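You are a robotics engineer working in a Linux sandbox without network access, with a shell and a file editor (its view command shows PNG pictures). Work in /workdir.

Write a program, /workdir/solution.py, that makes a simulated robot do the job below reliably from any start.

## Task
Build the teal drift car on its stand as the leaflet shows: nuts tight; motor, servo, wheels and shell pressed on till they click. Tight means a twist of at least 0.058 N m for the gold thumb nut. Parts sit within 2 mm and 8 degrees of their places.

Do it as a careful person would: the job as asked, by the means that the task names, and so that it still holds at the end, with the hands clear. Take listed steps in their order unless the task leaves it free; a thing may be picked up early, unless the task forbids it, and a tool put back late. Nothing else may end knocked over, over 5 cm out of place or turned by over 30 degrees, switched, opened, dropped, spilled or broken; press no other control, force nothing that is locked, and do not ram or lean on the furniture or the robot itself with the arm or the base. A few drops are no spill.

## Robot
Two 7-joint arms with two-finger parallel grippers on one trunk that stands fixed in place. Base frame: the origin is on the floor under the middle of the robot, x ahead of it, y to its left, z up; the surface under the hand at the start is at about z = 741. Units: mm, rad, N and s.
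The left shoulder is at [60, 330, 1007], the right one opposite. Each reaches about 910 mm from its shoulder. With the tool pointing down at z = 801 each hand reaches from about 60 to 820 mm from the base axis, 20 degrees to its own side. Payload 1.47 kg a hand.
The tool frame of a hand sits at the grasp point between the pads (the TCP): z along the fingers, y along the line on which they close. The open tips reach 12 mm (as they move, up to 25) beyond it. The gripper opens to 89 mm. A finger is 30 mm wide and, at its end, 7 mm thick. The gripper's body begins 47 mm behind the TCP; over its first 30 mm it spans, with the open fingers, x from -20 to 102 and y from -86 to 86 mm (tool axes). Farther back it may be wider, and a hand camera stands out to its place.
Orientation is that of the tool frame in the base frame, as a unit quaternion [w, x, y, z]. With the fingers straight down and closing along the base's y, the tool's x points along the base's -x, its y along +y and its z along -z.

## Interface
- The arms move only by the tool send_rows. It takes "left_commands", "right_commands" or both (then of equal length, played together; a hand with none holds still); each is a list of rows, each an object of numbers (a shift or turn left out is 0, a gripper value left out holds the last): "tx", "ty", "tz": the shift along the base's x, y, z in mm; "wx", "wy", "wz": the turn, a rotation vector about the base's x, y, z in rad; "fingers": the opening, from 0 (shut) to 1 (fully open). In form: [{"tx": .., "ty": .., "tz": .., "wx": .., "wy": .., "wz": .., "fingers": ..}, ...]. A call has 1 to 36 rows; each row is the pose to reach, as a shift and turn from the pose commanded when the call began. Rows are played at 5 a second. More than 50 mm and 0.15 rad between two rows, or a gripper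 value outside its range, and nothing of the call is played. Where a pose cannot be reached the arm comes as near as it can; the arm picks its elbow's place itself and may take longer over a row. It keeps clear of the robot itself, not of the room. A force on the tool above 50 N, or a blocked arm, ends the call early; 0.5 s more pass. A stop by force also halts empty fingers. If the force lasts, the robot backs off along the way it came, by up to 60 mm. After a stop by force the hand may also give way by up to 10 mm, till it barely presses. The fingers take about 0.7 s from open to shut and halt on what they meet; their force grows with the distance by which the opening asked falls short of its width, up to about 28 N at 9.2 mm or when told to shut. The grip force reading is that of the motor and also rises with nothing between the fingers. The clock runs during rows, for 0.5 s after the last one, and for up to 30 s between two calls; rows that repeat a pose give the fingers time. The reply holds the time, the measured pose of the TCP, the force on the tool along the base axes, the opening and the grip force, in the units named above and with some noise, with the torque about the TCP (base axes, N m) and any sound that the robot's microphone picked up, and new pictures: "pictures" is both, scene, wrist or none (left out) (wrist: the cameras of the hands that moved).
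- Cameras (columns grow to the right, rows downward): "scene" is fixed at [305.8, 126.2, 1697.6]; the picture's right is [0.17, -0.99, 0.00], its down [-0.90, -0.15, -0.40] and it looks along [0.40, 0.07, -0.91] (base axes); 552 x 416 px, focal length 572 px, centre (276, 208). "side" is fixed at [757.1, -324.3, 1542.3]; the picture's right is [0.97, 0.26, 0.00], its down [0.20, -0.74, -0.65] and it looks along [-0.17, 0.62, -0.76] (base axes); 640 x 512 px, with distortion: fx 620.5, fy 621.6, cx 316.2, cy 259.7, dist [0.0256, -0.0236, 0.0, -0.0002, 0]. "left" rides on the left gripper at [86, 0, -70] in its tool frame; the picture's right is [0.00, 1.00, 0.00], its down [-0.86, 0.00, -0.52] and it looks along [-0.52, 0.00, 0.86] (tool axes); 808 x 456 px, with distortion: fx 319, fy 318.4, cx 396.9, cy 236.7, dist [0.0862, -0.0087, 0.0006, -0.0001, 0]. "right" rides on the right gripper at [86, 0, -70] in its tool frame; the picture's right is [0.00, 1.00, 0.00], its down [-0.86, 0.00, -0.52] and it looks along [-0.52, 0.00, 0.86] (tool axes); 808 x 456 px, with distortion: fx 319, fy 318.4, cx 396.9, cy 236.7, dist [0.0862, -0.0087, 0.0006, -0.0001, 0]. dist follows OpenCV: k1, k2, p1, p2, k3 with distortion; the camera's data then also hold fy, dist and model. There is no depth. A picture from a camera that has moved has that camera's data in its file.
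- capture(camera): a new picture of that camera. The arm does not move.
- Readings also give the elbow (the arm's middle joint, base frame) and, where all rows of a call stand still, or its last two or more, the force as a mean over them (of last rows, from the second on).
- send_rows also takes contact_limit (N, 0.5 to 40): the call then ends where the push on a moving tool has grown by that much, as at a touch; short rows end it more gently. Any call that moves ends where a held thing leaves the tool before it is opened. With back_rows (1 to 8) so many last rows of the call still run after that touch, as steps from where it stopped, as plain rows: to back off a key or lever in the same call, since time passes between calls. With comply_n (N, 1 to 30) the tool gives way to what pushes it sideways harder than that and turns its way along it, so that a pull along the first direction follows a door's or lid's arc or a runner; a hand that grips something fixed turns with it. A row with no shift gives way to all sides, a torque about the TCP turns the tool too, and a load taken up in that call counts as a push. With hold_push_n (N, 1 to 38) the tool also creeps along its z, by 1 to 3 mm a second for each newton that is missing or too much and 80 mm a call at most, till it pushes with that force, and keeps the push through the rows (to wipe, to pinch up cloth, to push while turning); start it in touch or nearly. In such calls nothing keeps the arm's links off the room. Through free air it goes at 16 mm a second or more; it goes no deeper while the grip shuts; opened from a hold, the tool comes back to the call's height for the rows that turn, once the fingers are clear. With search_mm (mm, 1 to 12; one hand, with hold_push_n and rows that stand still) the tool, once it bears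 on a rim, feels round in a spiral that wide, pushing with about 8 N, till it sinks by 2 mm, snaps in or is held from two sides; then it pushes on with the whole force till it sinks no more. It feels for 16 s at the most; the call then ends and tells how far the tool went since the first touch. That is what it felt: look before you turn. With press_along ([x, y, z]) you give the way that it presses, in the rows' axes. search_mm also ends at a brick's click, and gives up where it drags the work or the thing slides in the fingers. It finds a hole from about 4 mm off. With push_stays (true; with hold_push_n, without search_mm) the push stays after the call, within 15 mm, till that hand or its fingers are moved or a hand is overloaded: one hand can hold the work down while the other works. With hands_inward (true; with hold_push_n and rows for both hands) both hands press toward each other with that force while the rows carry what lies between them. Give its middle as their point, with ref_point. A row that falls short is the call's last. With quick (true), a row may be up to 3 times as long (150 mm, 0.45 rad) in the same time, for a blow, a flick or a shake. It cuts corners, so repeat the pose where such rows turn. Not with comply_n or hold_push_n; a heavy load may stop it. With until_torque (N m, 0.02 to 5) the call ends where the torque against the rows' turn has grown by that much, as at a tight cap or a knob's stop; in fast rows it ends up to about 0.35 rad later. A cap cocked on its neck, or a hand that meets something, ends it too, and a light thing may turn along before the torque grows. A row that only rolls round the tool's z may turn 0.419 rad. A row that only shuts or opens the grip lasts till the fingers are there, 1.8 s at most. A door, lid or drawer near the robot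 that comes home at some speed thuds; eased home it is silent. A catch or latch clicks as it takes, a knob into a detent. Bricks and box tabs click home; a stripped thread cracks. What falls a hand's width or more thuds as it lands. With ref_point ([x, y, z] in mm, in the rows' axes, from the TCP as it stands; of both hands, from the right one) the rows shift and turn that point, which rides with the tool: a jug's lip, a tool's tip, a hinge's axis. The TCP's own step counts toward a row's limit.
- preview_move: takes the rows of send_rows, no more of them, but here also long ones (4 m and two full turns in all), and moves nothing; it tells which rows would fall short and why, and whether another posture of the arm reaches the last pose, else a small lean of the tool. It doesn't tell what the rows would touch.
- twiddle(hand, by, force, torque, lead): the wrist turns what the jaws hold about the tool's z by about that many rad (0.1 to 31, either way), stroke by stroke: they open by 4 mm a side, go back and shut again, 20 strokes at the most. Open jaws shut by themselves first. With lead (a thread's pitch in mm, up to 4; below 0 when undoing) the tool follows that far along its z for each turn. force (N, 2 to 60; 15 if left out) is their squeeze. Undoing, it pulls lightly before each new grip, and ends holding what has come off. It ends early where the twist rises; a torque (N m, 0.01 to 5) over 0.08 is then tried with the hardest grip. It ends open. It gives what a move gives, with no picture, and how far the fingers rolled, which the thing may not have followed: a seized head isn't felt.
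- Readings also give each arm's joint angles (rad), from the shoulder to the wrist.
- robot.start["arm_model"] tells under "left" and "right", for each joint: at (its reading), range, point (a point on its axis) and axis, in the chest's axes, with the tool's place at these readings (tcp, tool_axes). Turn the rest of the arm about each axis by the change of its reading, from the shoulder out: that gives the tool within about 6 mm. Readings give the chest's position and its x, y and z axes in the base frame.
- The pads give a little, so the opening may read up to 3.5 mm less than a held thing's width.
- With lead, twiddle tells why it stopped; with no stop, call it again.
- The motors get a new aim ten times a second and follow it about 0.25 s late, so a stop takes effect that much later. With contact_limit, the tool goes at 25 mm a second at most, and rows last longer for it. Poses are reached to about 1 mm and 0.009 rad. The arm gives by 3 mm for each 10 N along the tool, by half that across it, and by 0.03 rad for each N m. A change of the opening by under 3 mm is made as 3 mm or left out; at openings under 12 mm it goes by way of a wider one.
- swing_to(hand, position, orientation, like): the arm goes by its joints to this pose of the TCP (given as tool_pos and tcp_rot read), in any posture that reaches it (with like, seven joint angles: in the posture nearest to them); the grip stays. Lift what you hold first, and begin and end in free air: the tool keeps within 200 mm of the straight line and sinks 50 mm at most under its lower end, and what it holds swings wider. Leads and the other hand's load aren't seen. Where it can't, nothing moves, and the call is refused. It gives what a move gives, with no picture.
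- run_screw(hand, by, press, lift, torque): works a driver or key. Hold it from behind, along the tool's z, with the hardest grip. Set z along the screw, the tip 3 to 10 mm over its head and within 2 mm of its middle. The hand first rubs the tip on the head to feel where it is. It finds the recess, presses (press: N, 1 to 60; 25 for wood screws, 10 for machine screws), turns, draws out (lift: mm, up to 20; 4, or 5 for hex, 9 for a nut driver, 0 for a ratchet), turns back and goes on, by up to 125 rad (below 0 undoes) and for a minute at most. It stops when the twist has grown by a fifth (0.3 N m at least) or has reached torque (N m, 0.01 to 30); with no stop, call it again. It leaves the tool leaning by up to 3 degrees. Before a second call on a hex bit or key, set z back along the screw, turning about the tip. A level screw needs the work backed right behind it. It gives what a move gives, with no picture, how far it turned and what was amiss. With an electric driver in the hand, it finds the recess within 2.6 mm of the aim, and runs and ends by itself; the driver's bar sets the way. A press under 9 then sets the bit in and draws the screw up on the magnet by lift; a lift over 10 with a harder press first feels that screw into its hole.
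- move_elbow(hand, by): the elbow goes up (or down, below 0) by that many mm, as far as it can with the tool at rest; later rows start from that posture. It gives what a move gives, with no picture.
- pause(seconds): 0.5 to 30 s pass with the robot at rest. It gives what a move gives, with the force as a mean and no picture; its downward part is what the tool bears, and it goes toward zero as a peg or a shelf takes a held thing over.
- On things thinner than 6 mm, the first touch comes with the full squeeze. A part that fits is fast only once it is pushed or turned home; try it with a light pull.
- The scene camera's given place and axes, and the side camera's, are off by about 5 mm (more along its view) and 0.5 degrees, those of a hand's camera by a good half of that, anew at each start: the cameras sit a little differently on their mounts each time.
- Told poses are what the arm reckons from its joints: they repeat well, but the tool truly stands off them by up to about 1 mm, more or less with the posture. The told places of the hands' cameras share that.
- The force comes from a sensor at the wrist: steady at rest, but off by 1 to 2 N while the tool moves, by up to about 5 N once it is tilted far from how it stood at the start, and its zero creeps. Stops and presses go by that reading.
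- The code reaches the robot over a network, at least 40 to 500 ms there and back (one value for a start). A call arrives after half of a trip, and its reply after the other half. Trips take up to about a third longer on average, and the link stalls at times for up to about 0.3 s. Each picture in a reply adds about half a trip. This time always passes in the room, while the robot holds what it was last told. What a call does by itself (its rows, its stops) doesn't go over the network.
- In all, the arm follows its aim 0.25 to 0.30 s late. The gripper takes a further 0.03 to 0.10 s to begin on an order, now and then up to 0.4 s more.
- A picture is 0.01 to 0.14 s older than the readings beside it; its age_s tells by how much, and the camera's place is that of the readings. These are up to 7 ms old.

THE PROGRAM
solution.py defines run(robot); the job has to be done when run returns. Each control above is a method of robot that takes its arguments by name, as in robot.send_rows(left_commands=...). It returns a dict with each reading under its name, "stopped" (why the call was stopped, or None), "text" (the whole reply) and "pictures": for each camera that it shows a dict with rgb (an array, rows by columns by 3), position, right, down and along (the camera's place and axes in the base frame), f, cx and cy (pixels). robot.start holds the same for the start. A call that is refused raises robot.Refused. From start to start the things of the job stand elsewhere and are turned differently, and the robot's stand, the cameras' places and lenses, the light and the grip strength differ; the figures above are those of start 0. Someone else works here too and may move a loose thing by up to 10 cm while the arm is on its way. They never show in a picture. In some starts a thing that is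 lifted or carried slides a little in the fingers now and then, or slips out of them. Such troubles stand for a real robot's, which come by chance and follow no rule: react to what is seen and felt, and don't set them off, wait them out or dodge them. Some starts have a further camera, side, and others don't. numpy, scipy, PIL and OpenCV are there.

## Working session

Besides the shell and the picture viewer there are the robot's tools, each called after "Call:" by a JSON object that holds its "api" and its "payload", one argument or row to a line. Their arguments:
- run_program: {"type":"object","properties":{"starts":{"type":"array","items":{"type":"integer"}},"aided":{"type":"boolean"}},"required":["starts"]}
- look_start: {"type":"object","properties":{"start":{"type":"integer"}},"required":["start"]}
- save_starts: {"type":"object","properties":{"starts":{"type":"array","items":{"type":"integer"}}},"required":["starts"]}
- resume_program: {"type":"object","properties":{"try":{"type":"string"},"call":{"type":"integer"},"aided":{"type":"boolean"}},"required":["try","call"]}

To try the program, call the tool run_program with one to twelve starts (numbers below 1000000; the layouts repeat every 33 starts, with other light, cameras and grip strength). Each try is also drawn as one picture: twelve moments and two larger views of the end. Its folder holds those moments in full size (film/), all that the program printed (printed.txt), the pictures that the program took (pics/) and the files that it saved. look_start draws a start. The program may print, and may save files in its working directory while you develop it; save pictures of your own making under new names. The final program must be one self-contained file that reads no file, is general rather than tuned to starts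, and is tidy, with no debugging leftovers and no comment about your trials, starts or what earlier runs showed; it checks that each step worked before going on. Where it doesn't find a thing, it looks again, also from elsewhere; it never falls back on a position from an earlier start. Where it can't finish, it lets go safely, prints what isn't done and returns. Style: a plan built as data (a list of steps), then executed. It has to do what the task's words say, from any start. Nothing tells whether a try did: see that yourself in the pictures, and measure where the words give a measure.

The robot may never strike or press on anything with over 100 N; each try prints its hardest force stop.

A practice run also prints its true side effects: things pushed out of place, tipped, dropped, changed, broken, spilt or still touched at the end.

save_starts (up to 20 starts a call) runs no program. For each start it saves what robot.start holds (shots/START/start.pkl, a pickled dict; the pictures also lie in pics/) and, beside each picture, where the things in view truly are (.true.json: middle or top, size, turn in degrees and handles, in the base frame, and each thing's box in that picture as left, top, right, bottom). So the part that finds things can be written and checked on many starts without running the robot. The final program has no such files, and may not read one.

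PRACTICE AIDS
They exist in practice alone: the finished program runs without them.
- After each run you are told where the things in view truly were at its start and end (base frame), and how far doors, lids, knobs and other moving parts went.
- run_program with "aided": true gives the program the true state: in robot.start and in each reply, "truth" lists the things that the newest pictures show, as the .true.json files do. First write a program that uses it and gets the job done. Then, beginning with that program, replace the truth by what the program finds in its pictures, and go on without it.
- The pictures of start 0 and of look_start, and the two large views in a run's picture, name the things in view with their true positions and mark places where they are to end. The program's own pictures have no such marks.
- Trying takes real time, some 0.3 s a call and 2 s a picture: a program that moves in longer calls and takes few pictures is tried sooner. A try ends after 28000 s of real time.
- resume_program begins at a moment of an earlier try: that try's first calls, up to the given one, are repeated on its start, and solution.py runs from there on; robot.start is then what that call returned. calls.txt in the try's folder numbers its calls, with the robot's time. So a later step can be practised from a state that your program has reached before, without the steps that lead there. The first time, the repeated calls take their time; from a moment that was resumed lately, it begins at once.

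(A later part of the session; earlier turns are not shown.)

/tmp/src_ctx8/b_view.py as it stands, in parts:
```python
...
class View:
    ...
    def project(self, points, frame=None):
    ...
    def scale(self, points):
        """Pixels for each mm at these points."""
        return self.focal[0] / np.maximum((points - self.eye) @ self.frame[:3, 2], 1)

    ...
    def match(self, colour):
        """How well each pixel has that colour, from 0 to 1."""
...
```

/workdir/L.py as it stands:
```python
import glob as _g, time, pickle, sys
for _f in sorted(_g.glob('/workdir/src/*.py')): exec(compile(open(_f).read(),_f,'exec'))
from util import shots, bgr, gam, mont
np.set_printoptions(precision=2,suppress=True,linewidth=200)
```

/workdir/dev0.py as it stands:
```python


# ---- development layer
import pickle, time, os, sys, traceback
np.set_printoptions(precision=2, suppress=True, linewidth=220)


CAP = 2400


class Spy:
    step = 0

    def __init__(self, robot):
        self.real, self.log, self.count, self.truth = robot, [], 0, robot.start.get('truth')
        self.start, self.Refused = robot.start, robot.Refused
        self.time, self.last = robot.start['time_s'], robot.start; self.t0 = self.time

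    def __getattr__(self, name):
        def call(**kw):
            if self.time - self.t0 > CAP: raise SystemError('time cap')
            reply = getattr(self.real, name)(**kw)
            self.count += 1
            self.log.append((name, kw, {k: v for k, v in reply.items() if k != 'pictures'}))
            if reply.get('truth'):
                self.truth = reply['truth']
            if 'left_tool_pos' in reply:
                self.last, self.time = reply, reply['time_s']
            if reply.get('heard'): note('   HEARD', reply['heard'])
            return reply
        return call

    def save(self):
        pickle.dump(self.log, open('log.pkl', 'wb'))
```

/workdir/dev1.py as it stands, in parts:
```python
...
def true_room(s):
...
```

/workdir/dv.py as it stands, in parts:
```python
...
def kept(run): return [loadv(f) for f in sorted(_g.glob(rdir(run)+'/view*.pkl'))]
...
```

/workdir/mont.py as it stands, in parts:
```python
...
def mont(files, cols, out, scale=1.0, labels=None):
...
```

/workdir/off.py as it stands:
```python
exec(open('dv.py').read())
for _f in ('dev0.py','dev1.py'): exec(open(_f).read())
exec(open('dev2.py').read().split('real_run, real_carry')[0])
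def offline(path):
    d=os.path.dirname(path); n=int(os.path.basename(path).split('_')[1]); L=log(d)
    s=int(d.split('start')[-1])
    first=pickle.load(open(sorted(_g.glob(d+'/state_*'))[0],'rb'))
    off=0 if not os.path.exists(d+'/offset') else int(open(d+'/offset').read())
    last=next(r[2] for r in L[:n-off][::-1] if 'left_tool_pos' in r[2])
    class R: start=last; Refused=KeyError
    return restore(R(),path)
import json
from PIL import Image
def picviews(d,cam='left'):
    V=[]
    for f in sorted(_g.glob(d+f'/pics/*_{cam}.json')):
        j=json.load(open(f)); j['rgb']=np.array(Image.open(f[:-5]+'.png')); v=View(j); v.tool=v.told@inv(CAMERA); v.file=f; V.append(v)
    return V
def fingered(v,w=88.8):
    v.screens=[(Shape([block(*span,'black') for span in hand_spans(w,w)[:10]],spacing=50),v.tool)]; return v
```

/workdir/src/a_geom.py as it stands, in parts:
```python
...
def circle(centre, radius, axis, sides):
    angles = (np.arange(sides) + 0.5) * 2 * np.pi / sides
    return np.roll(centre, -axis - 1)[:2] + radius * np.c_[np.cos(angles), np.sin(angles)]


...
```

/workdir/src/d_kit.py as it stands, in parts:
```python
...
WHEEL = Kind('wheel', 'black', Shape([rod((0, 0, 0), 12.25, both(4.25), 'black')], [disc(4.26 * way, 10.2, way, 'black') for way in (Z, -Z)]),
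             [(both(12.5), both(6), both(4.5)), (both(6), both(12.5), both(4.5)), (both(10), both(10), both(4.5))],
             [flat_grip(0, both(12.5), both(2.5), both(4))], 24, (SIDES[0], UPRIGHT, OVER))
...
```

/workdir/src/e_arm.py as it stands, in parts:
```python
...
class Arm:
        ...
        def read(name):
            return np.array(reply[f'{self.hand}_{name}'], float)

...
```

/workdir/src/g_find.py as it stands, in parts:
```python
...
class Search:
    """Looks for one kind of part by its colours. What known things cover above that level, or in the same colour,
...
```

View /workdir/runs/027_start57/film.png

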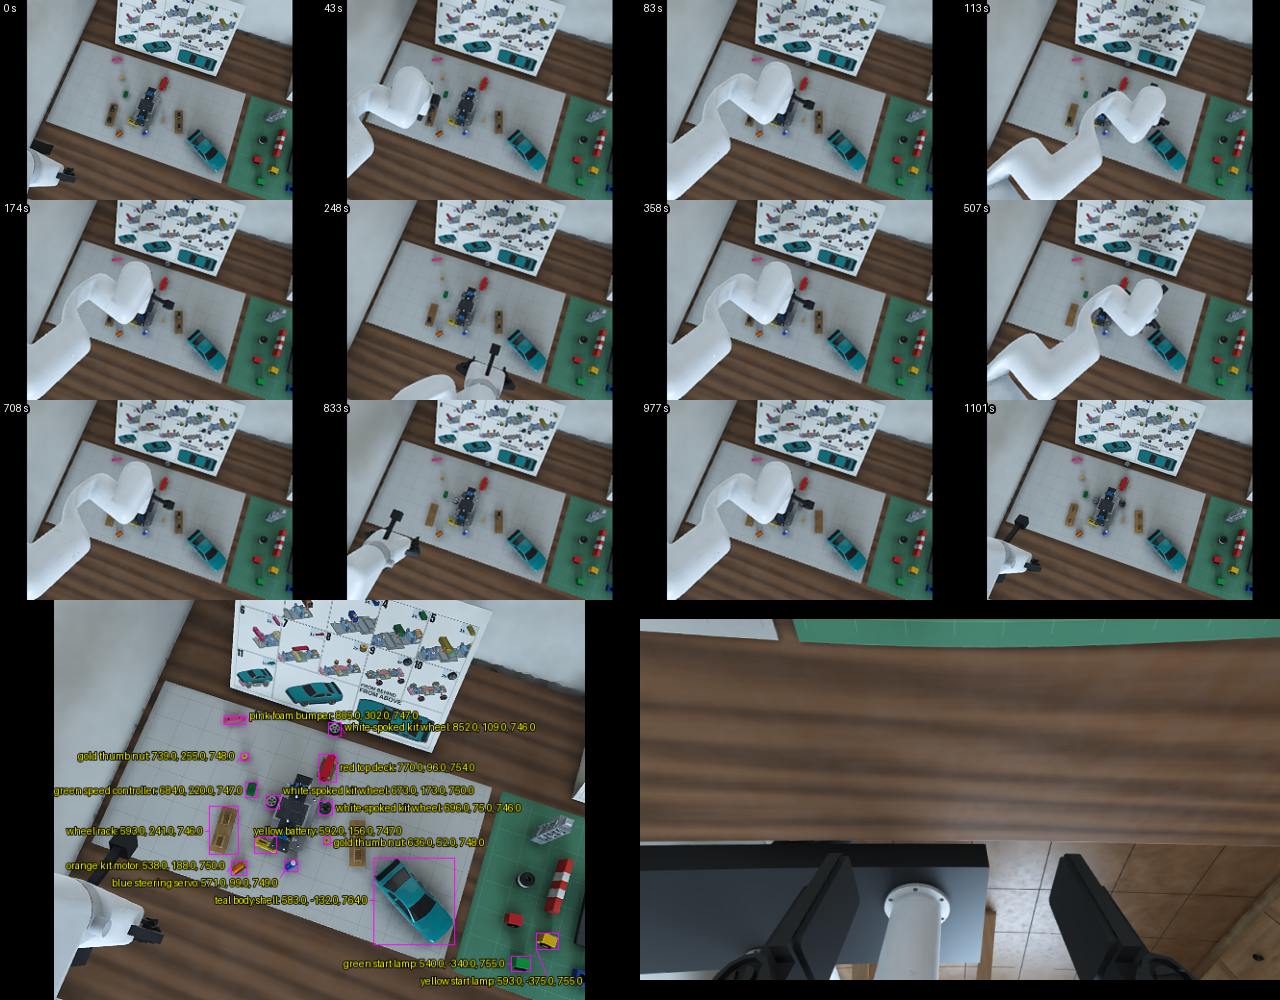

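```bash
cd /workdir && for s in 38 44; do echo == $s; grep -v -E "shows|hover|near|options|  car|held \[|felt|push|down \[" runs/027_start$s/notes.txt | cut -c1-190 | head -62; done
```

```text
== 38
[0 0s] == press the motor in
[14 21s] calibrated left [ 0.25 -2.46 -0.27 -0.07 -0.15  0.14] 740.99 1144 6
[14 21s] car [705.69 175.31 796.39] [ 0.13  0.   -0.08] 0.78
[14 21s] stock shell(799,-64,761) top d(797,62,753) rest(797,62,747) rack(603,91,745) wheel(581,92,758) wheel(625,89,758) rack(648,258,745) wheel(666,245,757) wheel(630,270,757) batte(629,38
[14 21s]  relocating to [625.    -9.69 740.99] [  -0.   -0. -120.] 3.42 None
[14 21s]  take motor left at [754.58 229.69 748.83] cost 2.7 axis 1 off 10 depth 1.0 tilt 0 open +12
[33 69s]   laid [-0.15  0.12  0.11 -0.22  0.06  0.04] [-0.4  0.7  0.2] stop
[35 73s]  take motor left at [625.03  -9.88 748.89] cost 1.9 axis 0 off 6 depth 3.0 tilt 10 open +12
[49 93s] INJECTED DROP motor seat [767.55 174.85 827.84]
[50 95s] TROUBLE injected drop
[64 117s]    suspect 0.65 [768.6  175.03 808.39]
[76 157s]   examined motor [768.6  175.03 808.39] [770.46 175.56 800.19] [ 10.53  -9.61 -90.4 ] 0.54
[76 157s] stock motor(769,175,808) MISSING []
[76 157s]  take motor left at [768.71 175.49 807.89] cost 3.6 axis 0 off 6 depth 3.0 tilt 23 open +12
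[85 186s] TROUBLE the part slipped out of the fingers
[99 206s]    suspect 0.65 [768.31 176.01 808.39]
[111 247s]   examined motor [768.31 176.01 808.39] [770.64 176.52 799.91] [ 13.14 -11.94 -88.64] 0.54
[111 247s] stock motor(768,176,807) MISSING []
[111 247s]  relocating to [625.    -9.69 740.99] [  0.   0. -60.] 5.39 None
[111 247s]  take motor left at [768.47 176.4  807.5 ] cost 4.2 axis 0 off 14 depth 2.0 tilt 6 open +12
[128 292s]   laid [-0.04 -0.18  0.12  0.02  0.06 -0.2 ] [ 0.6 -0.3 -0.2] stop
[130 296s]  take motor left at [624.86  -9.56 748.89] cost 1.9 axis 0 off 6 depth 3.0 tilt 10 open +12
[154 326s]   inspect [0.33 0.13 0.43] 0.17 2.40 0.70 0.80
[154 326s] TROUBLE the motor cannot be pressed
[166 342s] stock  MISSING []
[166 342s] TROUBLE the motor cannot be pressed
[179 367s] stock  MISSING []
[179 367s] TROUBLE the motor cannot be pressed
[192 394s] stock  MISSING []
[192 394s] TROUBLE the motor cannot be pressed
[192 394s] FAILED press the motor in
[194 405s] == press the servo in
[194 405s]  take servo left at [644.17 332.48 747.99] cost 2.4 axis 0 off 9 depth 1.0 tilt 0 open +12
[205 423s] INJECTED DROP servo way [672.68 174.88 839.49]
[206 424s] TROUBLE injected drop
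[219 444s]    suspect 0.72 [674.8  178.23 806.39]
[229 482s]   examined servo [674.8  178.23 806.39] [673.5  179.29 800.45] [  7.03  11.25 -93.01] 0.64
[229 482s] stock servo(674,178,807) MISSING []
[229 482s]  relocating to [625.    -9.69 740.99] [ -0.  -0. -90.] 4.38 None
[229 482s]  take servo left at [673.79 177.85 807.44] cost 3.6 axis 0 off 12 depth 0.0 tilt 13 open +12
[244 523s]   laid [ 0.23  0.03 -0.58 -0.31  0.15 -0.22] [ 0.  -0.3  0.5] stop
[246 526s]  take servo left at [625.13  -9.72 748.13] cost 2.4 axis 0 off 9 depth 1.0 tilt 0 open +12
[269 555s]   inspect [ 1.31 -0.22  1.21] 0.41 1.60 0.84 0.62
[277 567s]    HEARD snap
[279 571s] == set the speed controller in
[279 571s]  relocating to [625.    -9.69 740.99] [ 0.  0. 30.] 4.42 5.03
[279 571s]  take speed controller left at [659.73 481.55 746.42] cost 2.9 axis 0 off 0 depth 0.0 tilt 10 open +12
[302 606s]   laid [-0.57  0.61 -0.97 -0.18  0.25 -0.34] [-0.2 -0.1  0.7] stop
[304 610s]  take speed controller left at [625.72  -9.73 746.42] cost 2.2 axis 0 off -0 depth 0.0 tilt 0 open +12
[314 622s] INJECTED DROP speed controller lift [624.65  -9.52 771.47]
[315 624s] TROUBLE injected drop
[341 668s]   examined speed controller [631.47 -20.63 746.82] [628.42 -14.62 748.83] [87.77 23.16 23.17] 0.85
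[341 668s] stock speed(631,-19,749 TIPPED) MISSING []
[341 668s]  relocating to [622.02  -7.97 745.47] [ -23.63   40.92 -114.46] 6.03 None
[341 668s]  take speed controller left at [631.1  -19.34 748.83] cost 1.4 axis 0 off 10 depth 4.5 tilt 0 open +12
[356 700s]   laid [ 0.82  0.15 -0.43 -0.1   0.11 -0.45] [0.1 0.1 0.9] stop
[382 743s]   examined speed controller [620.28  -8.25 746.58] [620.67  -8.33 741.36] [-0.01 -0.01 60.37] 0.88
[382 743s] stock speed(621,-8,747) MISSING []
[382 743s]  take speed controller left at [620.67  -8.33 746.78] cost 2.2 axis 0 off -0 depth 0.0 tilt 0 open +12
[405 780s]   inspect [-1.06  0.3   0.2 ] 1.04 1.40 0.95 0.79
[407 784s] END cpu 213.05 wall 1175.20
== 44
[0 0s] == press the front right wheel on
[14 25s] calibrated left [ 2.98 -0.88 -8.02 -0.18  0.07  0.25] 741.79 1224 6
[14 25s] car [655.62 125.23 796.79] [ 0.04 -0.13  0.05] 0.71
[14 25s] stock shell(616,-95,762) top d(783,9,754) rest(783,9,748) rack(597,298,746) wheel(617,288,758) wheel(577,308,758) rack(605,55,746) wheel(623,43,758) wheel(586,67,758) batte(600,371,
[14 25s]  take wheel left at [586.49  66.79 758.46] cost 0.9 axis 0 off 8 depth 4.5 tilt 0 open +12
[24 56s] INJECTED DROP wheel lift [583.02  65.24 779.37]
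[25 57s] TROUBLE injected drop
[50 110s]   examined wheel [617.05 288.01 758.45] [616.89 287.98 758.52] [ 26.57 112.33 110.62] 0.67
[62 133s]   examined wheel [577.55 307.83 758.47] [577.74 307.51 758.3 ] [-87.33  22.52 -19.42] 0.64
[77 156s]   examined wheel [623.21  42.57 758.25] [623.35  42.54 758.4 ] [ -34.86 -108.04  109.62] 0.61
[87 178s]   examined wheel [380.53 106.26 751.93] [389.39 109.74 753.45] [ 22.67  55.56 106.3 ] -0.46
[87 178s]    suspect 0.42 [382.47 108.47 756.79]
[87 178s]    suspect 0.35 [ 384.99 -175.63  756.79]
[87 178s]    suspect 0.34 [381.91 437.74 757.79]
[87 178s]    suspect 0.20 [601.36  81.93 753.79]
[87 178s]    suspect 0.18 [646.56 110.77 752.79]
[87 178s]    suspect 0.15 [660.25 139.62 753.79]
[87 178s]    suspect 0.15 [627.05 -22.6  749.79]
[87 178s]   examined wheel [382.47 108.47 756.79] [374.5   97.04 765.29] [ 23.25  54.44 106.18] -0.46
[97 205s]   examined wheel [ 384.99 -175.63  756.79] [ 371.99 -175.13  760.29] [ 23.68  53.01 106.09] -0.46
[107 225s]   examined wheel [381.91 437.74 757.79] [383.75 428.44 770.44] [ 56.42 -19.31 -33.21] -0.41
[119 247s]   examined wheel [601.36  81.93 753.79] [594.8   76.65 752.75] [ 25.66  45.39 168.52] 0.45
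[119 247s] stock wheel(617,288,758) wheel(578,308,758) wheel(623,43,758) wheel(595,77,753 TIPPED) MISSING []
[119 247s]  take wheel left at [623.21  42.57 758.25] cost 0.5 axis 0 off -8 depth 4.5 tilt 0 open +12
[141 287s]    HEARD snap
[144 293s] == press the rear right wheel on
[144 293s]  take wheel left at [577.55 307.83 758.47] cost 1.1 axis 0 off -4 depth 3.0 tilt 0 open +12
[154 310s] INJECTED DROP wheel lift [576.23 305.28 800.07]
[155 311s] TROUBLE injected drop
[182 366s]   examined wheel [618.41 287.56 758.44] [617.35 287.66 758.46] [ 28.37 112.87 112.88] 0.68
[194 388s]   examined wheel [379.31 437.85 751.94] [364.09 446.02 752.24] [ 60.23  -9.02 -26.5 ] -0.39
[205 411s]   examined wheel [389.23 109.99 751.93] [376.27 113.91 758.23] [71.28  9.75  5.52] -0.46
[205 411s]    suspect 0.36 [ 383.97 -176.53  756.79]
[205 411s]    suspect 0.31 [391.04 112.87 757.79]
[205 411s]    suspect 0.28 [592.62 326.78 753.79]
[205 411s]    suspect 0.23 [658.13 139.32 752.79]
[205 411s]    suspect 0.16 [600.77  81.51 754.79]
[205 411s]    suspect 0.13 [625.99 -22.59 749.79]
[215 438s]   examined wheel [ 383.97 -176.53  756.79] [ 390.24 -177.69  764.55] [ 22.9   52.66 106.5 ] -0.46
[215 438s]   examined wheel [391.04 112.87 757.79] [391.56 120.87 750.8 ] [ 32.99  45.39 100.61] -0.46
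[227 464s]   examined wheel [592.62 326.78 753.79] [588.6  329.11 754.43] [ 88.06 -21.81 -21.81] 0.55
[244 493s]   examined wheel [658.13 139.32 752.79] [661.27 141.19 749.25] [40.84  6.29  1.18] 0.21
[244 493s] stock wheel(618,288,758) wheel(589,329,754 TIPPED) MISSING ['wheel']
[258 522s]   examined wheel [618.35 287.79 758.27] [617.36 287.66 758.46] [ 28.6  112.85 113.02] 0.68
[258 522s]   examined wheel [588.87 329.57 754.08] [588.6  329.1  754.43] [ 88.06 -21.79 -21.8 ] 0.55
[258 522s]    suspect 0.22 [658.13 139.32 752.79]
[258 522s]    suspect 0.20 [593.57  76.18 752.79]
[258 522s]   examined wheel [658.13 139.32 752.79] [661.27 141.19 749.25] [40.84  6.29  1.18] 0.21
[269 572s]   examined wheel [593.57  76.18 752.79] [594.84  76.45 752.51] [  2.81  42.12 115.54] 0.50
[269 572s] stock wheel(618,288,758) wheel(589,329,754 TIPPED) wheel(595,76,753 TIPPED) MISSING []
[269 572s]  take wheel left at [618.35 287.79 758.27] cost 0.7 axis 0 off -4 depth 3.0 tilt 0 open +12
[292 614s]    HEARD snap
[295 620s] == press the front left wheel on
[295 620s]  take wheel left at [588.6  329.1  754.43] cost 1.7 axis 0 off 4 depth 3.0 tilt 10 open +12
[305 638s] INJECTED DROP wheel lift [589.81 331.21 794.83]
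[306 640s] TROUBLE injected drop
[331 693s]   examined wheel [380.63 106.87 751.94] [373.74  96.84 750.76] [  32.67  -45.67 -100.76] -0.46
[344 717s]   examined wheel [379.04 438.83 751.94] [381.29 448.14 762.53] [27.   17.7  58.51] -0.38
[344 717s]    suspect 0.42 [383.   109.54 756.79]
[344 717s]    suspect 0.36 [381.55 439.98 754.79]
[344 717s]    suspect 0.36 [ 383.78 -177.37  754.79]
[344 717s]    suspect 0.26 [662.62 140.42 752.79]
```

```bash
cd /workdir && cat dv.py | head -60; cat > /tmp/a.py <<'E'
exec(open('off.py').read())
V=kept('runs/027_start44')
ims=[]
for i,v in enumerate(V[:40]):
    if v.tag=='round' and v.place[0]<400 and len(ims)<2: ims.append(v.rgb)
S=[v for v in V if v.tag=='survey']
for v in (S[0],S[3]):
    im=v.rgb.copy()
    for x in (300,350,400,450):
        p=v.project(np.array([(x,y,740.) for y in np.linspace(-300,450,60)])); 
        for q in p: cv2.circle(im,tuple(int(a) for a in q),1,(255,0,0),-1)
    ims.append(im)
mont(ims,2)
E
OMP_NUM_THREADS=1 python3 /tmp/a.py
```

```text
exec(open('L.py').read())
KINDS={k.name:k for k in list(globals().values()) if isinstance(k,Kind)}
def rdir(run): return _g.glob(f'/workdir/runs/{run:03d}_*')[0] if isinstance(run,int) else run
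def loadv(f):
    d=pickle.load(open(f,'rb')); v=View.__new__(View); v.__dict__.update(d); v.size=np.array(v.rgb.shape[1::-1]); v.cache={}; v.screens=[]; v.file=f; return v
def kept(run): return [loadv(f) for f in sorted(_g.glob(rdir(run)+'/view*.pkl'))]
def over(v,items,sc=3,pad=14,g=0.7,around=None,dots=True):
    L=[]
    for sh,T in items:
        idx,o=sh.seen_edges(apply(inv(T),v.eye)); P=apply(T,sh.points[idx]); m=v.shows(P); L.append((v.project(P)[m],o[m]))
    px=L[0][0] if around is None else v.project(around)
    if len(px)==0: return np.zeros((10,10,3),np.uint8)
    lo=np.maximum(px.min(0)-pad,0).astype(int); hi=np.minimum(px.max(0)+pad,v.size).astype(int)
    im=cv2.resize(gam(v.rgb[lo[1]:hi[1],lo[0]:hi[0],::-1],g),None,fx=sc,fy=sc,interpolation=cv2.INTER_CUBIC)
    for k,(px,oo) in enumerate(L if dots else []):
        for p,o in zip(px,oo): cv2.circle(im,tuple((((p-lo+.5)*sc-.5)*16).astype(int)),10,((0,255,0) if o else (0,255,255)) if k==0 else (255,0,255),-1,cv2.LINE_AA,4)
    return im
def sheet(V,cols=4,sc=3,pad=14,out='v/m.png',car=False,dots=True):
    mont([over(v,[(KINDS[v.kind].shape,v.at)]+([(CHASSIS.shape,v.car)] if car and hasattr(v,'car') else []),sc,pad,dots=dots) for v in V],cols,out,labels=[v.file[-7:-4]+' '+v.tag for v in V])
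def log(run): return pickle.load(open(rdir(run)+'/log.pkl','rb'))Traceback (most recent call last):
  File "/tmp/a.py", line 13, in <module>
    mont(ims,2)
    ~~~~^^^^^^^
TypeError: mont() missing 1 required positional argument: 'out'
```

```bash
cd /workdir && sed -i "s/^mont(ims,2)/mont([i[...,::-1].copy() for i in ims],2,'v\/m.png')/" /tmp/a.py && OMP_NUM_THREADS=1 python3 /tmp/a.py
```

```text
(no output)
```

View /workdir/v/m.png

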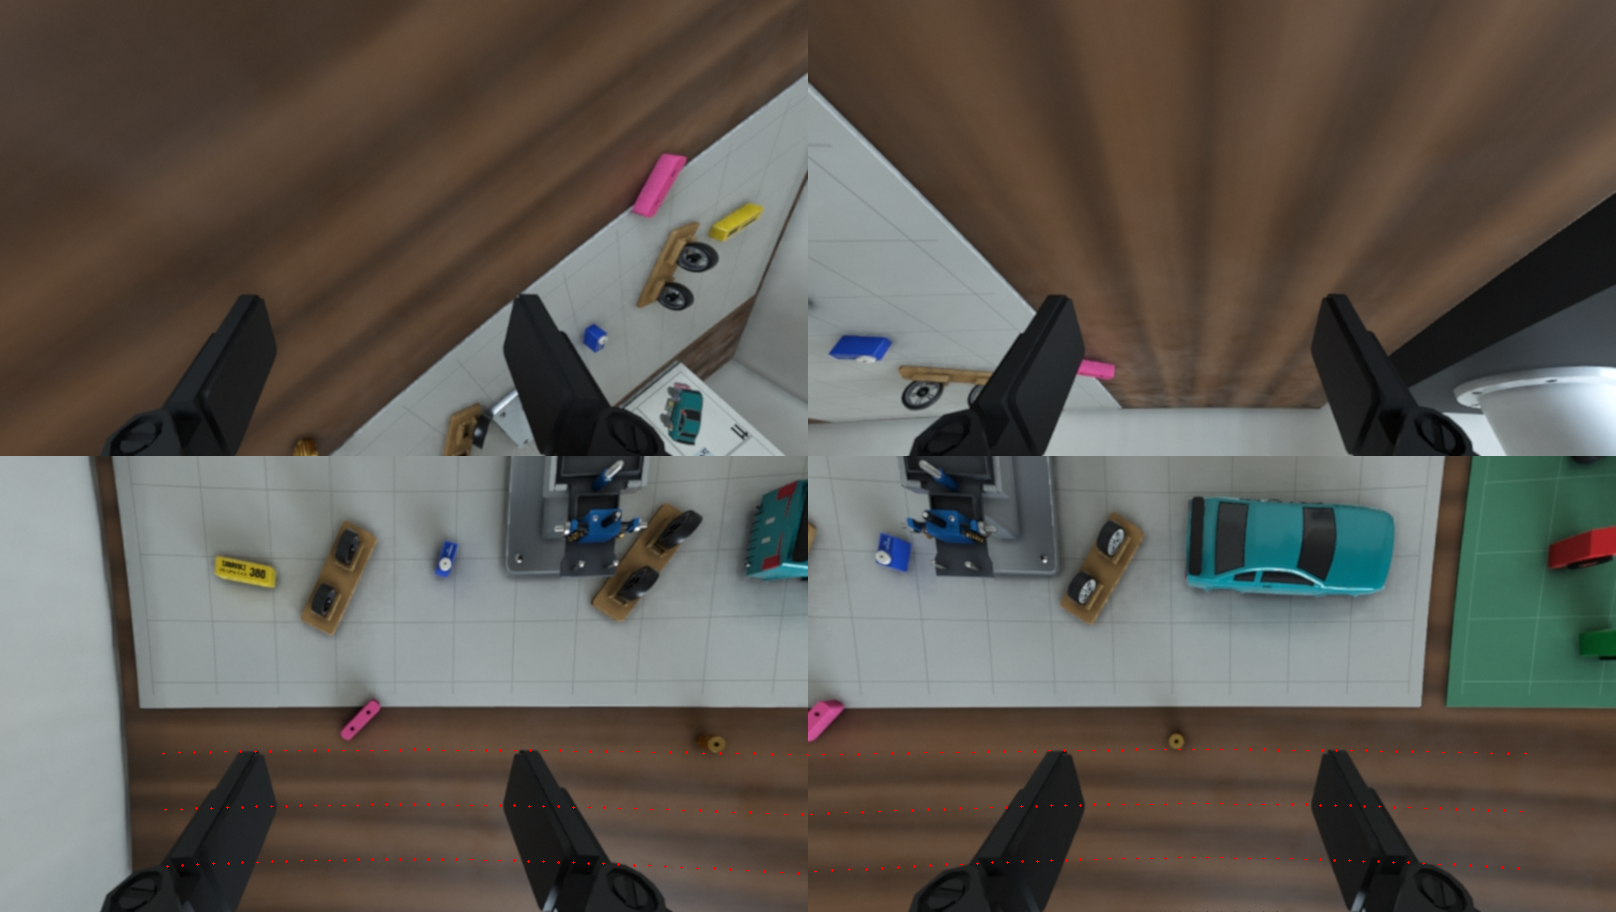

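```bash
cd /workdir && cat > /tmp/a.py <<'E'
exec(open('off.py').read())
ims=[]
for s in (44,57):
  V=kept(f'runs/027_start{s}')
  S=[v for v in V if v.tag=='survey']
  for v in (S[0],):
    fingered(v)
    se=Search(WHEEL,[v],[],750)
    im=gam(v.rgb,0.6).copy()
    m=se.open[v]<0.5
    e=cv2.Canny(m.astype(np.uint8)*255,1,1)>0
    im[e]=(255,0,0)
    ims.append(im)
    ims.append(np.repeat((v.match('black')*se.open[v]*255).astype(np.uint8)[...,None],3,2))
mont([i[...,::-1].copy() for i in ims],2,'v/m.png')
E
OMP_NUM_THREADS=1 python3 /tmp/a.py; sed -n 1,178p src/b_view.py
```

```text
# ---------------------------------------------------------------- pictures

PAINTS = {  # hue in degrees and how far it may stray, the least saturation, the least brightness beside the mat's
    'red': (354, 9, 0.55, 0.12), 'orange': (24.5, 7, 0.72, 0.2), 'gold': (39, 7, 0.42, 0.2), 'tan': (31, 5, 0.35, 0.2),
    'yellow': (50, 7, 0.55, 0.15), 'green': (146, 18, 0.4, 0.1), 'teal': (187, 11, 0.4, 0.1),
    'azure': (209, 7, 0.6, 0.2), 'blue': (226, 10, 0.45, 0.15), 'pink': (333, 11, 0.35, 0.15)}


class View:
    """A picture with its camera; `mount` corrects the told camera pose."""

    def __init__(self, picture, mount=np.eye(4)):
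        axes = np.array([picture['right'], picture['down'], picture['along']], float).T
        self.told = pose(picture['position'], orthonormal(axes))
        self.frame = self.told @ mount
        self.rgb = np.asarray(picture['rgb'])[:, :, :3]
        self.focal = np.array([picture['f'], picture.get('fy') or picture['f']], float)
        self.centre = np.array([picture['cx'], picture['cy']], float)
        self.dist = np.zeros(5) if picture.get('dist') is None else np.array(picture['dist'], float)
        self.size = np.array(self.rgb.shape[1::-1])
        self.screens = []

    @property
    def eye(self):
        return self.frame[:3, 3]

    def project(self, points, frame=None):
        frame = self.frame if frame is None else frame
        local = (np.asarray(points, float) - frame[:3, 3]) @ frame[:3, :3]
        flat = np.clip(local[..., :2] / np.maximum(local[..., 2:], 1e-3), -1.8, 1.8)
        x, y = flat[..., 0], flat[..., 1]
        k1, k2, p1, p2, k3 = self.dist
        r2 = x * x + y * y
        gain = 1 + r2 * (k1 + r2 * (k2 + r2 * k3))
        bent = np.stack([x * gain + 2 * p1 * x * y + p2 * (r2 + 2 * x * x),
                         y * gain + p1 * (r2 + 2 * y * y) + 2 * p2 * x * y], -1)
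        return bent * self.focal + self.centre

    def on_level(self, pixels, z):
        """Where the rays through these pixels meet a level plane."""
        lens = np.array([[self.focal[0], 0, self.centre[0]], [0, self.focal[1], self.centre[1]], [0, 0, 1]])
        flat = cv2.undistortPointsIter(np.asarray(pixels, float).reshape(-1, 1, 2), lens, self.dist,
                                       None, None, (3, 30, 1e-8)).reshape(-1, 2)
        rays = np.c_[flat, np.ones(len(flat))] @ self.frame[:3, :3].T
        return self.eye + rays * ((z - self.eye[2]) / np.minimum(rays[:, 2], -1e-3))[:, None]

    def scale(self, points):
        """Pixels for each mm at these points."""
        return self.focal[0] / np.maximum((points - self.eye) @ self.frame[:3, 2], 1)

    def shows(self, points, screens=()):
        """Which of the points are in the picture and not behind one of these screens or of its own."""
        points = np.atleast_2d(points)
        pixels = self.project(points)
        shown = ((pixels > 4) & (pixels < self.size - 5)).all(-1)
        for shape, frame in [*self.screens, *screens]:
            index = np.flatnonzero(shown)
            back = inv(frame)
            shown[index] = ~shape.hides(apply(back, points[index]), apply(back, self.eye))
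        return shown

    @lru_cache(12)
    def smooth(self):
        return cv2.GaussianBlur(self.rgb.astype(np.float32), (0, 0), 0.6)

    @lru_cache(12)
    def hsv(self):
        """Hue, saturation and brightness, taken against the grey of the mat."""
        pixels = self.smooth()[::4, ::4].reshape(-1, 3)
        top = pixels.max(1)
        grey = pixels[(np.ptp(pixels, axis=1) <= 0.3 * top) & (top >= np.median(top))]
        white = np.median(grey, axis=0) if len(grey) else np.full(3, 150, np.float32)
        return cv2.split(cv2.cvtColor(self.smooth() / white, cv2.COLOR_RGB2HSV))

    @lru_cache(60)
    def match(self, colour):
        """How well each pixel has that colour, from 0 to 1."""
        hue, saturation, value = self.hsv()
        if colour == 'black':
            tests = [(0.6 - value) / 0.2, (0.14 - saturation * value) / 0.05]
        elif colour in PAINTS:
            middle, stray, vivid, bright = PAINTS[colour]
            tests = [2 - abs((hue - middle + 180) % 360 - 180) / (0.7 * stray),
                     0.5 + (saturation - vivid) / 0.2, 2 * value / bright - 1]
        else:
            tests = [(value - 0.2) / 0.2, (0.45 - saturation) / 0.2]
        return np.clip(np.minimum.reduce(tests), 0, 1)


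def profiles(image, pixels, normals, offsets, along=(-1.5, 0, 1.5)):
    """The image sampled across an edge at each pixel, averaged along the edge."""
    tangents = normals[:, ::-1] * [1, -1]
    total = 0
    for side in along:
        at = (pixels + side * tangents)[:, None] + offsets[..., None] * normals[:, None]
        at = at.astype(np.float32)
        total = total + cv2.remap(image, at[..., 0], at[..., 1], cv2.INTER_CUBIC, borderMode=cv2.BORDER_REPLICATE)
    return total / len(along)


def find_edges(view, shape, frame, index, outline, reach):
    """Looks up to `reach` px across these edge samples: the pixels found, their normals and their weights.

    On the outline of a painted solid, an edge counts by how much of that paint ends at it.
    """
    points = apply(frame, shape.points[index])
    pixels = view.project(points)
    run = view.project(points + 0.1 * shape.tangents[index] @ frame[:3, :3].T) - pixels
    normals = unit(run)[:, ::-1] * [-1, 1]
    normals *= np.where(((view.project(apply(frame, shape.insides[index])) - pixels) * normals).sum(1) > 0, -1, 1)[:, None]
    offsets = np.arange(-np.ceil(reach) - 1.5, np.ceil(reach) + 1.6, 0.5)
    colours = profiles(view.smooth(), pixels, normals, offsets)
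    change = np.linalg.norm(colours[:, 2:] - colours[:, :-2], axis=2)
    middle, level, offsets = change[:, 1:-1], cv2.blur(colours.max(2), (5, 1))[:, 2:-2], offsets[2:-2]
    strength = middle / np.sqrt(level + 15)
    worth = ((middle >= change[:, :-2]) & (middle > change[:, 2:])).astype(float)
    for colour in set(shape.colours[index]) & set(PAINTS):
        rows = np.flatnonzero(outline & (shape.colours[index] == colour))
        if len(rows):
            inside, outside = (profiles(view.match(colour), pixels[rows], normals[rows], offsets + side)
                               for side in (-1.8, 1.8))
            worth[rows] *= np.clip(0.1 + 1.5 * (inside - outside), 0.1, 1)
    best = (np.sqrt(strength) * worth * np.exp(-0.5 * (offsets / (0.7 * reach)) ** 2)).argmax(1)
    rows = np.arange(len(points))
    before, peak, after = (change[rows, best + k] for k in range(3))
    found = offsets[best] + 0.25 * (before - after) / np.minimum(before - 2 * peak + after, -1e-6)
    weights = np.clip(strength[rows, best] - 0.25, 0, 1) * worth[rows, best] * (abs(found) <= reach)
    weights *= np.linalg.norm(run, axis=1) > 0.025 * view.scale(points)
    return pixels + np.clip(found, -reach, reach)[:, None] * normals, normals, weights


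def jacobian(residuals, size):
    here = residuals(np.zeros(size))
    return here, np.array([(residuals(1e-3 * e) - here) * 1e3 for e in np.eye(size)]).T


def freedoms(axes, spread):
    """A spread given in some frame as rows for `fit_edges`; `axes` is the part's pose in that frame."""
    return np.diag(spread) @ np.kron(np.eye(2), axes[:3, :3])


def fit_edges(views, shape, start, spread, screens=(), reaches=(5, 3, 2, 1.5), prior=None):
    """Refines a pose on the edges in the views.

    `spread` says how far the pose may be from `prior`, in the units of `nudged`; a row of it for each
    freedom that has its own direction. Returns the pose and the share of the outline that was found.
    """
    frame, prior = start, start if prior is None else prior
    rows = np.diag(spread) if np.ndim(spread) == 1 else spread
    stiffness = np.linalg.inv(rows.T @ rows + 1e-8 * np.eye(6))
    samples = []
    for view in views:
        index, outline = shape.seen_edges(apply(inv(frame), view.eye))
        shown = view.shows(apply(frame, shape.points[index]), screens)
        if shown.sum() > 8:
            samples.append((view, index[shown], outline[shown]))
    if not samples:
        return start, 0.0
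    outline = np.concatenate([sample[2] for sample in samples])
    for reach in reaches:
        found = [find_edges(view, shape, frame, *sample, reach) for view, *sample in samples]
        weights = np.concatenate([f[2] for f in found])

        def residuals(step):
            moved = nudged(frame, step)
            return np.concatenate([((view.project(apply(moved, shape.points[index])) - pixels) * normals).sum(1)
                                   for (view, index, _), (pixels, normals, _) in zip(samples, found)])

        errors, slopes = jacobian(residuals, 6)
        off, step = step_between(prior, frame), np.zeros(6)
        for tolerance in np.geomspace(reach, max(0.25 * reach, 0.4), 6):
            trust = weights * np.where(outline, 1, 0.3) / (1 + ((errors + slopes @ step) / tolerance) ** 2) ** 2
            weighted = slopes.T * trust / 0.8 ** 2
            step = -np.linalg.solve(weighted @ slopes + stiffness, weighted @ errors + stiffness @ off)
        frame, errors = nudged(frame, step), errors + slopes @ step
    return frame, float(np.mean(((weights > 0.12) & (abs(errors) < 0.9))[outline]))
```

View /workdir/v/m.png

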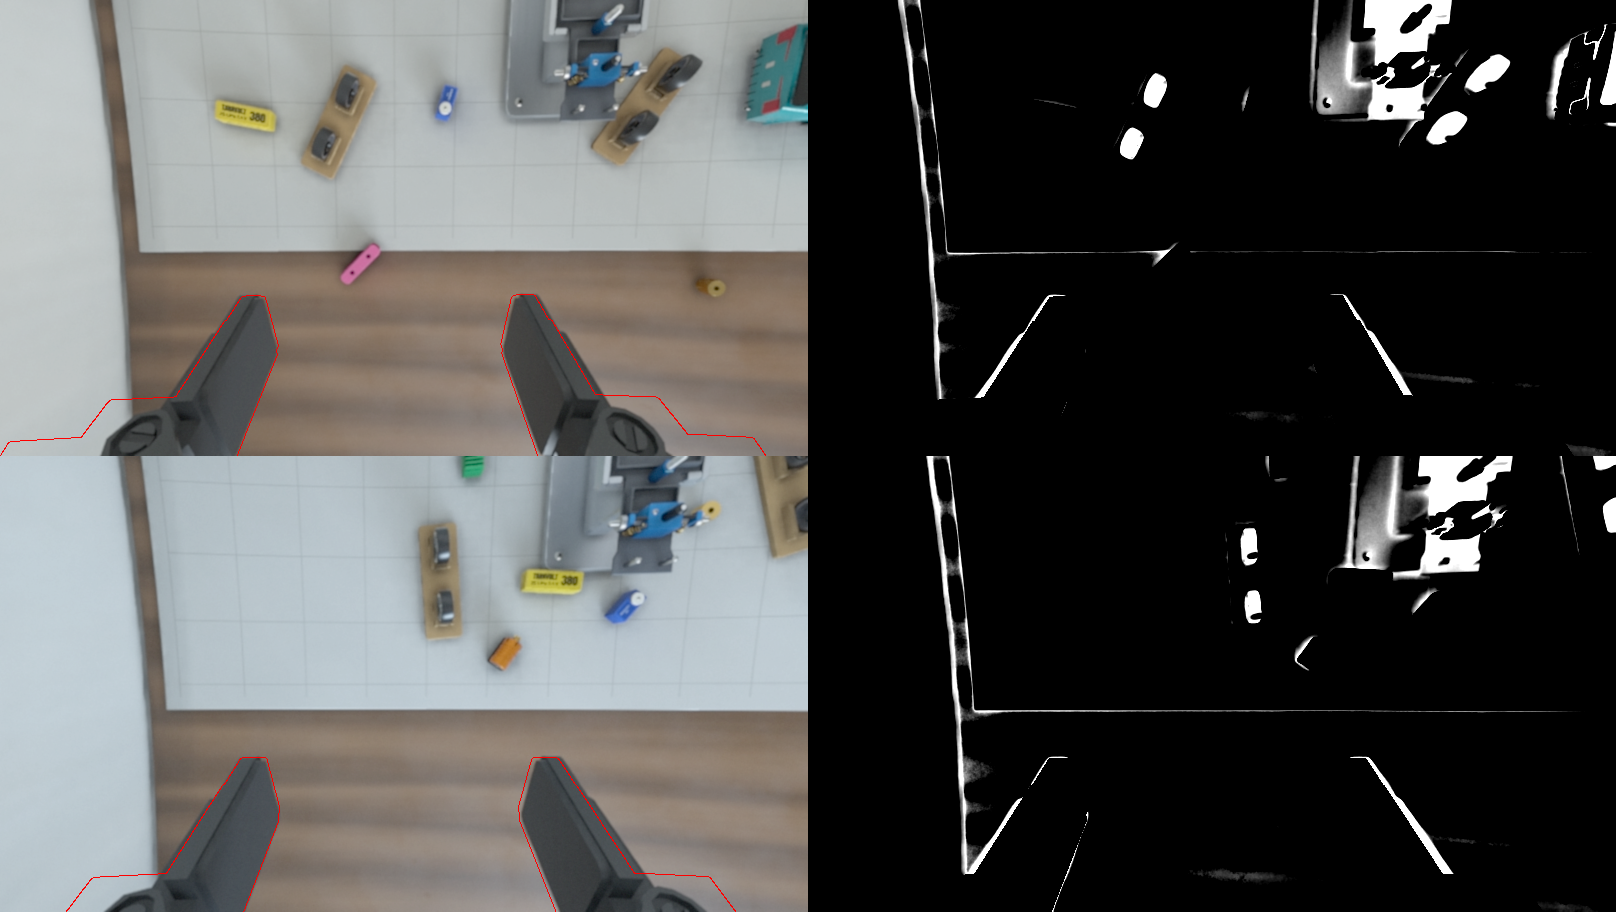

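```bash
cd /workdir && cat sim.py; cat > /tmp/a.py <<'E'
exec(open('off.py').read())
from collections import defaultdict
D=defaultdict(list)
for s in range(33): D[tuple(np.round(true_room(s).car[:2,3]).astype(int).tolist())].append(s)
print(dict(D))
E
OMP_NUM_THREADS=1 python3 /tmp/a.py; for s in 41 51; do echo == $s; grep -v -E "shows|hover|near|options|  car|held \[|felt|push|down \[" runs/027_start$s/notes.txt | sed -n '/top deck on/,$p' | cut -c1-170 | head -24; done
```

```text
exec(open('off.py').read())
def setup(s):
    class R: start=pickle.load(open(f'/workdir/shots/{s}/start.pkl','rb'))
    job=Builder(R); job.room=true_room(s); return job
def describe(take):
    g=take.grasp; grip=take.grip; loc=(grip.face.mean(0)-g[:3,3])@g[:3,:3]
    til=lambda T:np.degrees(np.arccos(min(1,-T[2,2])))
    return f"{take.arm.hand[0]}{take.cost:.1f}(ax{grip.axis} o{-loc[0]:.0f} d{tip_depth(grip.width)-loc[2]:.1f} t{til(take.path[0]):.0f})"
def play(job,steps=PLAN,verbose=False):
    room=job.room; out=[]
    def take(st):
        job.got=st
        if st.cost>4.3 or verbose: out.append('take '+describe(st))
        return True
    def relocate(t,l):
        k=t.thing.kind; r=max(k.rests,key=lambda r:r[2,:3]@l.frame[2,:3]); p=apply(l.frame,k.middle); fall=apply(l.frame,k.shape.corners)[:,2].min()-room.surface(p)
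        lean=np.degrees(np.arccos(min(1,r[2,:3]@l.frame[2,:3])))
        if k is WHEEL and lean>5 and abs(l.frame[2,2])>.4: r=UPRIGHT if l.frame[2,2]>0 else OVER
        out.append(f'{t.thing.middle[:2].round()} reloc {describe(t)} -> {l.frame[:2,3].round()} {l.cost:.1f}'+(f' up{r[2,:3].round()} lean {lean:.0f} fall {fall:.0f} t{np.degrees(np.arccos(-l.path[0][2,2])):.0f}' if l.settles else ''))
        p[2]=room.surface(p); t.thing.frame=laid(k,r,p,0.3) if l.settles else l.frame; t.thing.support=None
    job.take,job.relocate=take,relocate
    for step in steps:
        seat=step.seat; n=len(out); t0=time.time()
        try: job.fetch(seat); th=job.got.thing
        except Trouble as e:
            th=next((t for t in room.things if t.kind is seat.kind and not t.seat),None); out.append(f'**FAIL {e} {th and th.middle.round()}')
        if len(out)>n: out.insert(n,'| '+seat.kind.name[:5]); out.append(f'{time.time()-t0:.0f}s')
        if th: th.frame=room.car@seat.frame; th.seat=seat
    return ' '.join(out)
if __name__=='__main__':
  for s in map(int,sys.argv[1:]):
    t0=time.time(); job=setup(s); print('start',s,job.room.car[:2,3],play(job),f'[{time.time()-t0:.0f}s]',flush=True)
{(656, 175): [0, 16], (655, 125): [1, 3, 4, 6, 7, 9, 10, 11, 13, 14, 17, 19, 21, 22, 23, 24, 27, 29, 32], (655, 175): [2, 18, 31], (706, 175): [5], (656, 125): [8, 15, 20, 26, 28, 30], (705, 225): [12], (706, 225): [25]}
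== 41
[104 238s] == set the top deck on its studs
[104 238s]  take top deck left at [690.88  34.59 753.85] cost 1.5 axis 0 off -0 depth 3.5 tilt 0 open +12
[116 268s] INJECTED DROP top deck lift [691.55  37.14 774.51]
[117 270s] TROUBLE injected drop
[143 321s]   examined top deck [689.88  37.3  753.8 ] [689.8   37.23 753.47] [ -0.05  -0.3  131.34] 0.86
[143 321s] stock top d(690,37,754) MISSING []
[143 321s]  take top deck left at [689.88  37.3  753.8 ] cost 1.8 axis 1 off -0 depth 1.2 tilt 0 open +12
[155 349s] TROUBLE the part slipped out of the fingers
[181 395s]   examined top deck [682.3   70.06 742.33] [682.26  68.98 746.95] [  1.73  -4.05 145.08] 0.86
[181 395s] stock top d(682,69,748) MISSING []
[181 395s]  shove left [721.57  51.35 770.68] [-81.04 140.36  14.29] [688.66  70.35 770.68] 5.12
[186 428s]   shoved [688.47  70.52 770.44] [0.3 0.1 0.2] None
[187 430s] TROUBLE the top deck cannot be taken where it lies
[213 482s]   examined top deck [652.23  74.52 742.23] [652.16  74.19 742.16] [ -0.03   0.01 -13.87] 0.83
[213 482s] stock top d(652,74,743) MISSING []
[213 482s]  shove left [607.94  69.8  765.49] [ 115.7  -137.89   -0.  ] [645.37  63.2  765.49] 6.10
[218 516s]   shoved [607.8   70.16 766.31] [-0.4 -0.2  0.5] stop
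[219 518s] TROUBLE the top deck cannot be taken where it lies
[245 568s]   examined top deck [652.09  74.51 742.3 ] [652.25  74.22 742.07] [ -0.04   0.05 -13.95] 0.83
[245 568s] stock top d(652,74,743) MISSING []
[245 568s]  shove left [608.03  69.83 765.4 ] [137.89 115.7    0.  ] [645.45  63.23 765.4 ] 6.18
[250 602s]   shoved [608.32  69.39 766.07] [ 0.9 -0.3  0.6] stop
[251 604s] TROUBLE the top deck cannot be taken where it lies
[277 655s]   examined top deck [652.32  74.23 742.49] [652.24  74.22 742.18] [ -0.04   0.05 -13.83] 0.84
== 51
[183 325s] == set the top deck on its studs
[183 325s]  take top deck left at [764.69 162.33 754.38] cost 2.3 axis 1 off 2 depth 3.0 tilt 15 open +12
[197 345s] INJECTED DROP top deck seat [659.15 174.34 851.45]
[198 347s] TROUBLE injected drop
[211 363s]    suspect 0.48 [668.07 150.41 803.65]
[222 392s]   examined top deck [668.07 150.41 803.65] [668.13 149.52 801.88] [ 8.5   0.42 22.48] 0.78
[222 392s] stock top d(668,149,803) MISSING []
[222 392s] TROUBLE the top deck cannot be taken where it lies
[235 426s]    suspect 0.49 [668.07 150.05 802.65]
[246 455s]   examined top deck [668.07 150.05 802.65] [668.61 149.91 802.28] [ 9.82  1.3  22.61] 0.78
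[246 455s] stock top d(669,150,803) MISSING []
[246 455s] TROUBLE the top deck cannot be taken where it lies
[259 488s]    suspect 0.49 [667.98 150.69 803.65]
[271 520s]   examined top deck [667.98 150.69 803.65] [668.14 149.29 801.88] [10.09  1.32 22.57] 0.80
[271 520s] stock top d(668,149,803) MISSING []
[271 520s] TROUBLE the top deck cannot be taken where it lies
[284 552s]    suspect 0.50 [668.28 150.51 803.65]
[297 585s]   examined top deck [668.28 150.51 803.65] [668.26 149.24 802.02] [ 9.8   1.05 22.54] 0.80
[297 585s] stock top d(668,149,803) MISSING []
[297 585s] TROUBLE the top deck cannot be taken where it lies
[310 618s]    suspect 0.49 [668.82 150.95 802.65]
[321 643s]   examined top deck [668.82 150.95 802.65] [668.43 149.55 801.98] [ 9.07  1.04 22.68] 0.78
[321 643s] stock top d(668,149,803) MISSING []
[321 643s] TROUBLE the top deck cannot be taken where it lies
```

```bash
cd /workdir && grep -v -E "shows|hover|near|options|  car|held \[|felt|push|down \[|suspect|examined" runs/027_start44/notes.txt | sed -n '/front left/,$p' | cut -c1-170 | head -24; cat > /tmp/a.py <<'E'
exec(open('off.py').read())
ims=[]
for s,pl in ((51,(668,150,803)),(44,(717,107,752)),(36,(667,126,812))):
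  V=kept(f'runs/027_start{s}')
  R=[v for v in V if v.tag=='round' and np.linalg.norm(v.place-pl)<25][-4:]
  if not R: R=[v for v in V if v.tag=='survey'][-12:]; R=[R[k] for k in (1,4,5,8)]
  for v in R:
    c=v.project(np.array(pl,float)); r=int(55*v.scale(np.array(pl,float)))
    ims.append(cv2.resize(gam(cv2.getRectSubPix(v.rgb,(2*r,2*r),tuple(c)),0.7),(380,380),interpolation=cv2.INTER_CUBIC))
mont([i[...,::-1].copy() for i in ims],4,'v/m.png')
E
OMP_NUM_THREADS=1 python3 /tmp/a.py
```

```text
[295 620s] == press the front left wheel on
[295 620s]  take wheel left at [588.6  329.1  754.43] cost 1.7 axis 0 off 4 depth 3.0 tilt 10 open +12
[305 638s] INJECTED DROP wheel lift [589.81 331.21 794.83]
[306 640s] TROUBLE injected drop
[370 774s] stock  MISSING ['wheel']
[409 871s] stock wheel(589,335,754 TIPPED) wheel(595,77,753 TIPPED) MISSING []
[409 871s]  take wheel left at [588.65 335.45 754.33] cost 0.7 axis 0 off 4 depth 3.0 tilt 0 open +12
[434 914s]    HEARD snap
[437 920s] == press the rear left wheel on
[437 920s]  take wheel left at [594.58  76.6  752.57] cost 4.5 axis 0 off 12 depth 3.0 tilt 45 open +12
[450 958s] INJECTED DROP wheel seat [699.98  90.84 839.9 ]
[451 960s] TROUBLE injected drop
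[494 1043s] stock wheel(717,107,751 TIPPED) MISSING []
[494 1043s] TROUBLE the wheel cannot be taken where it lies
[545 1178s] stock wheel(717,107,751 TIPPED) MISSING []
[545 1178s] TROUBLE the wheel cannot be taken where it lies
[587 1295s] stock wheel(717,107,752 TIPPED) MISSING []
[587 1295s] TROUBLE the wheel cannot be taken where it lies
[641 1433s] stock wheel(717,107,752 TIPPED) MISSING []
[641 1433s] TROUBLE the wheel cannot be taken where it lies
[683 1550s] stock wheel(717,107,752 TIPPED) MISSING []
[683 1550s] TROUBLE the wheel cannot be taken where it lies
[683 1550s] FAILED press the rear left wheel on
[685 1586s] END cpu 1329.95 wall 2681.21
```

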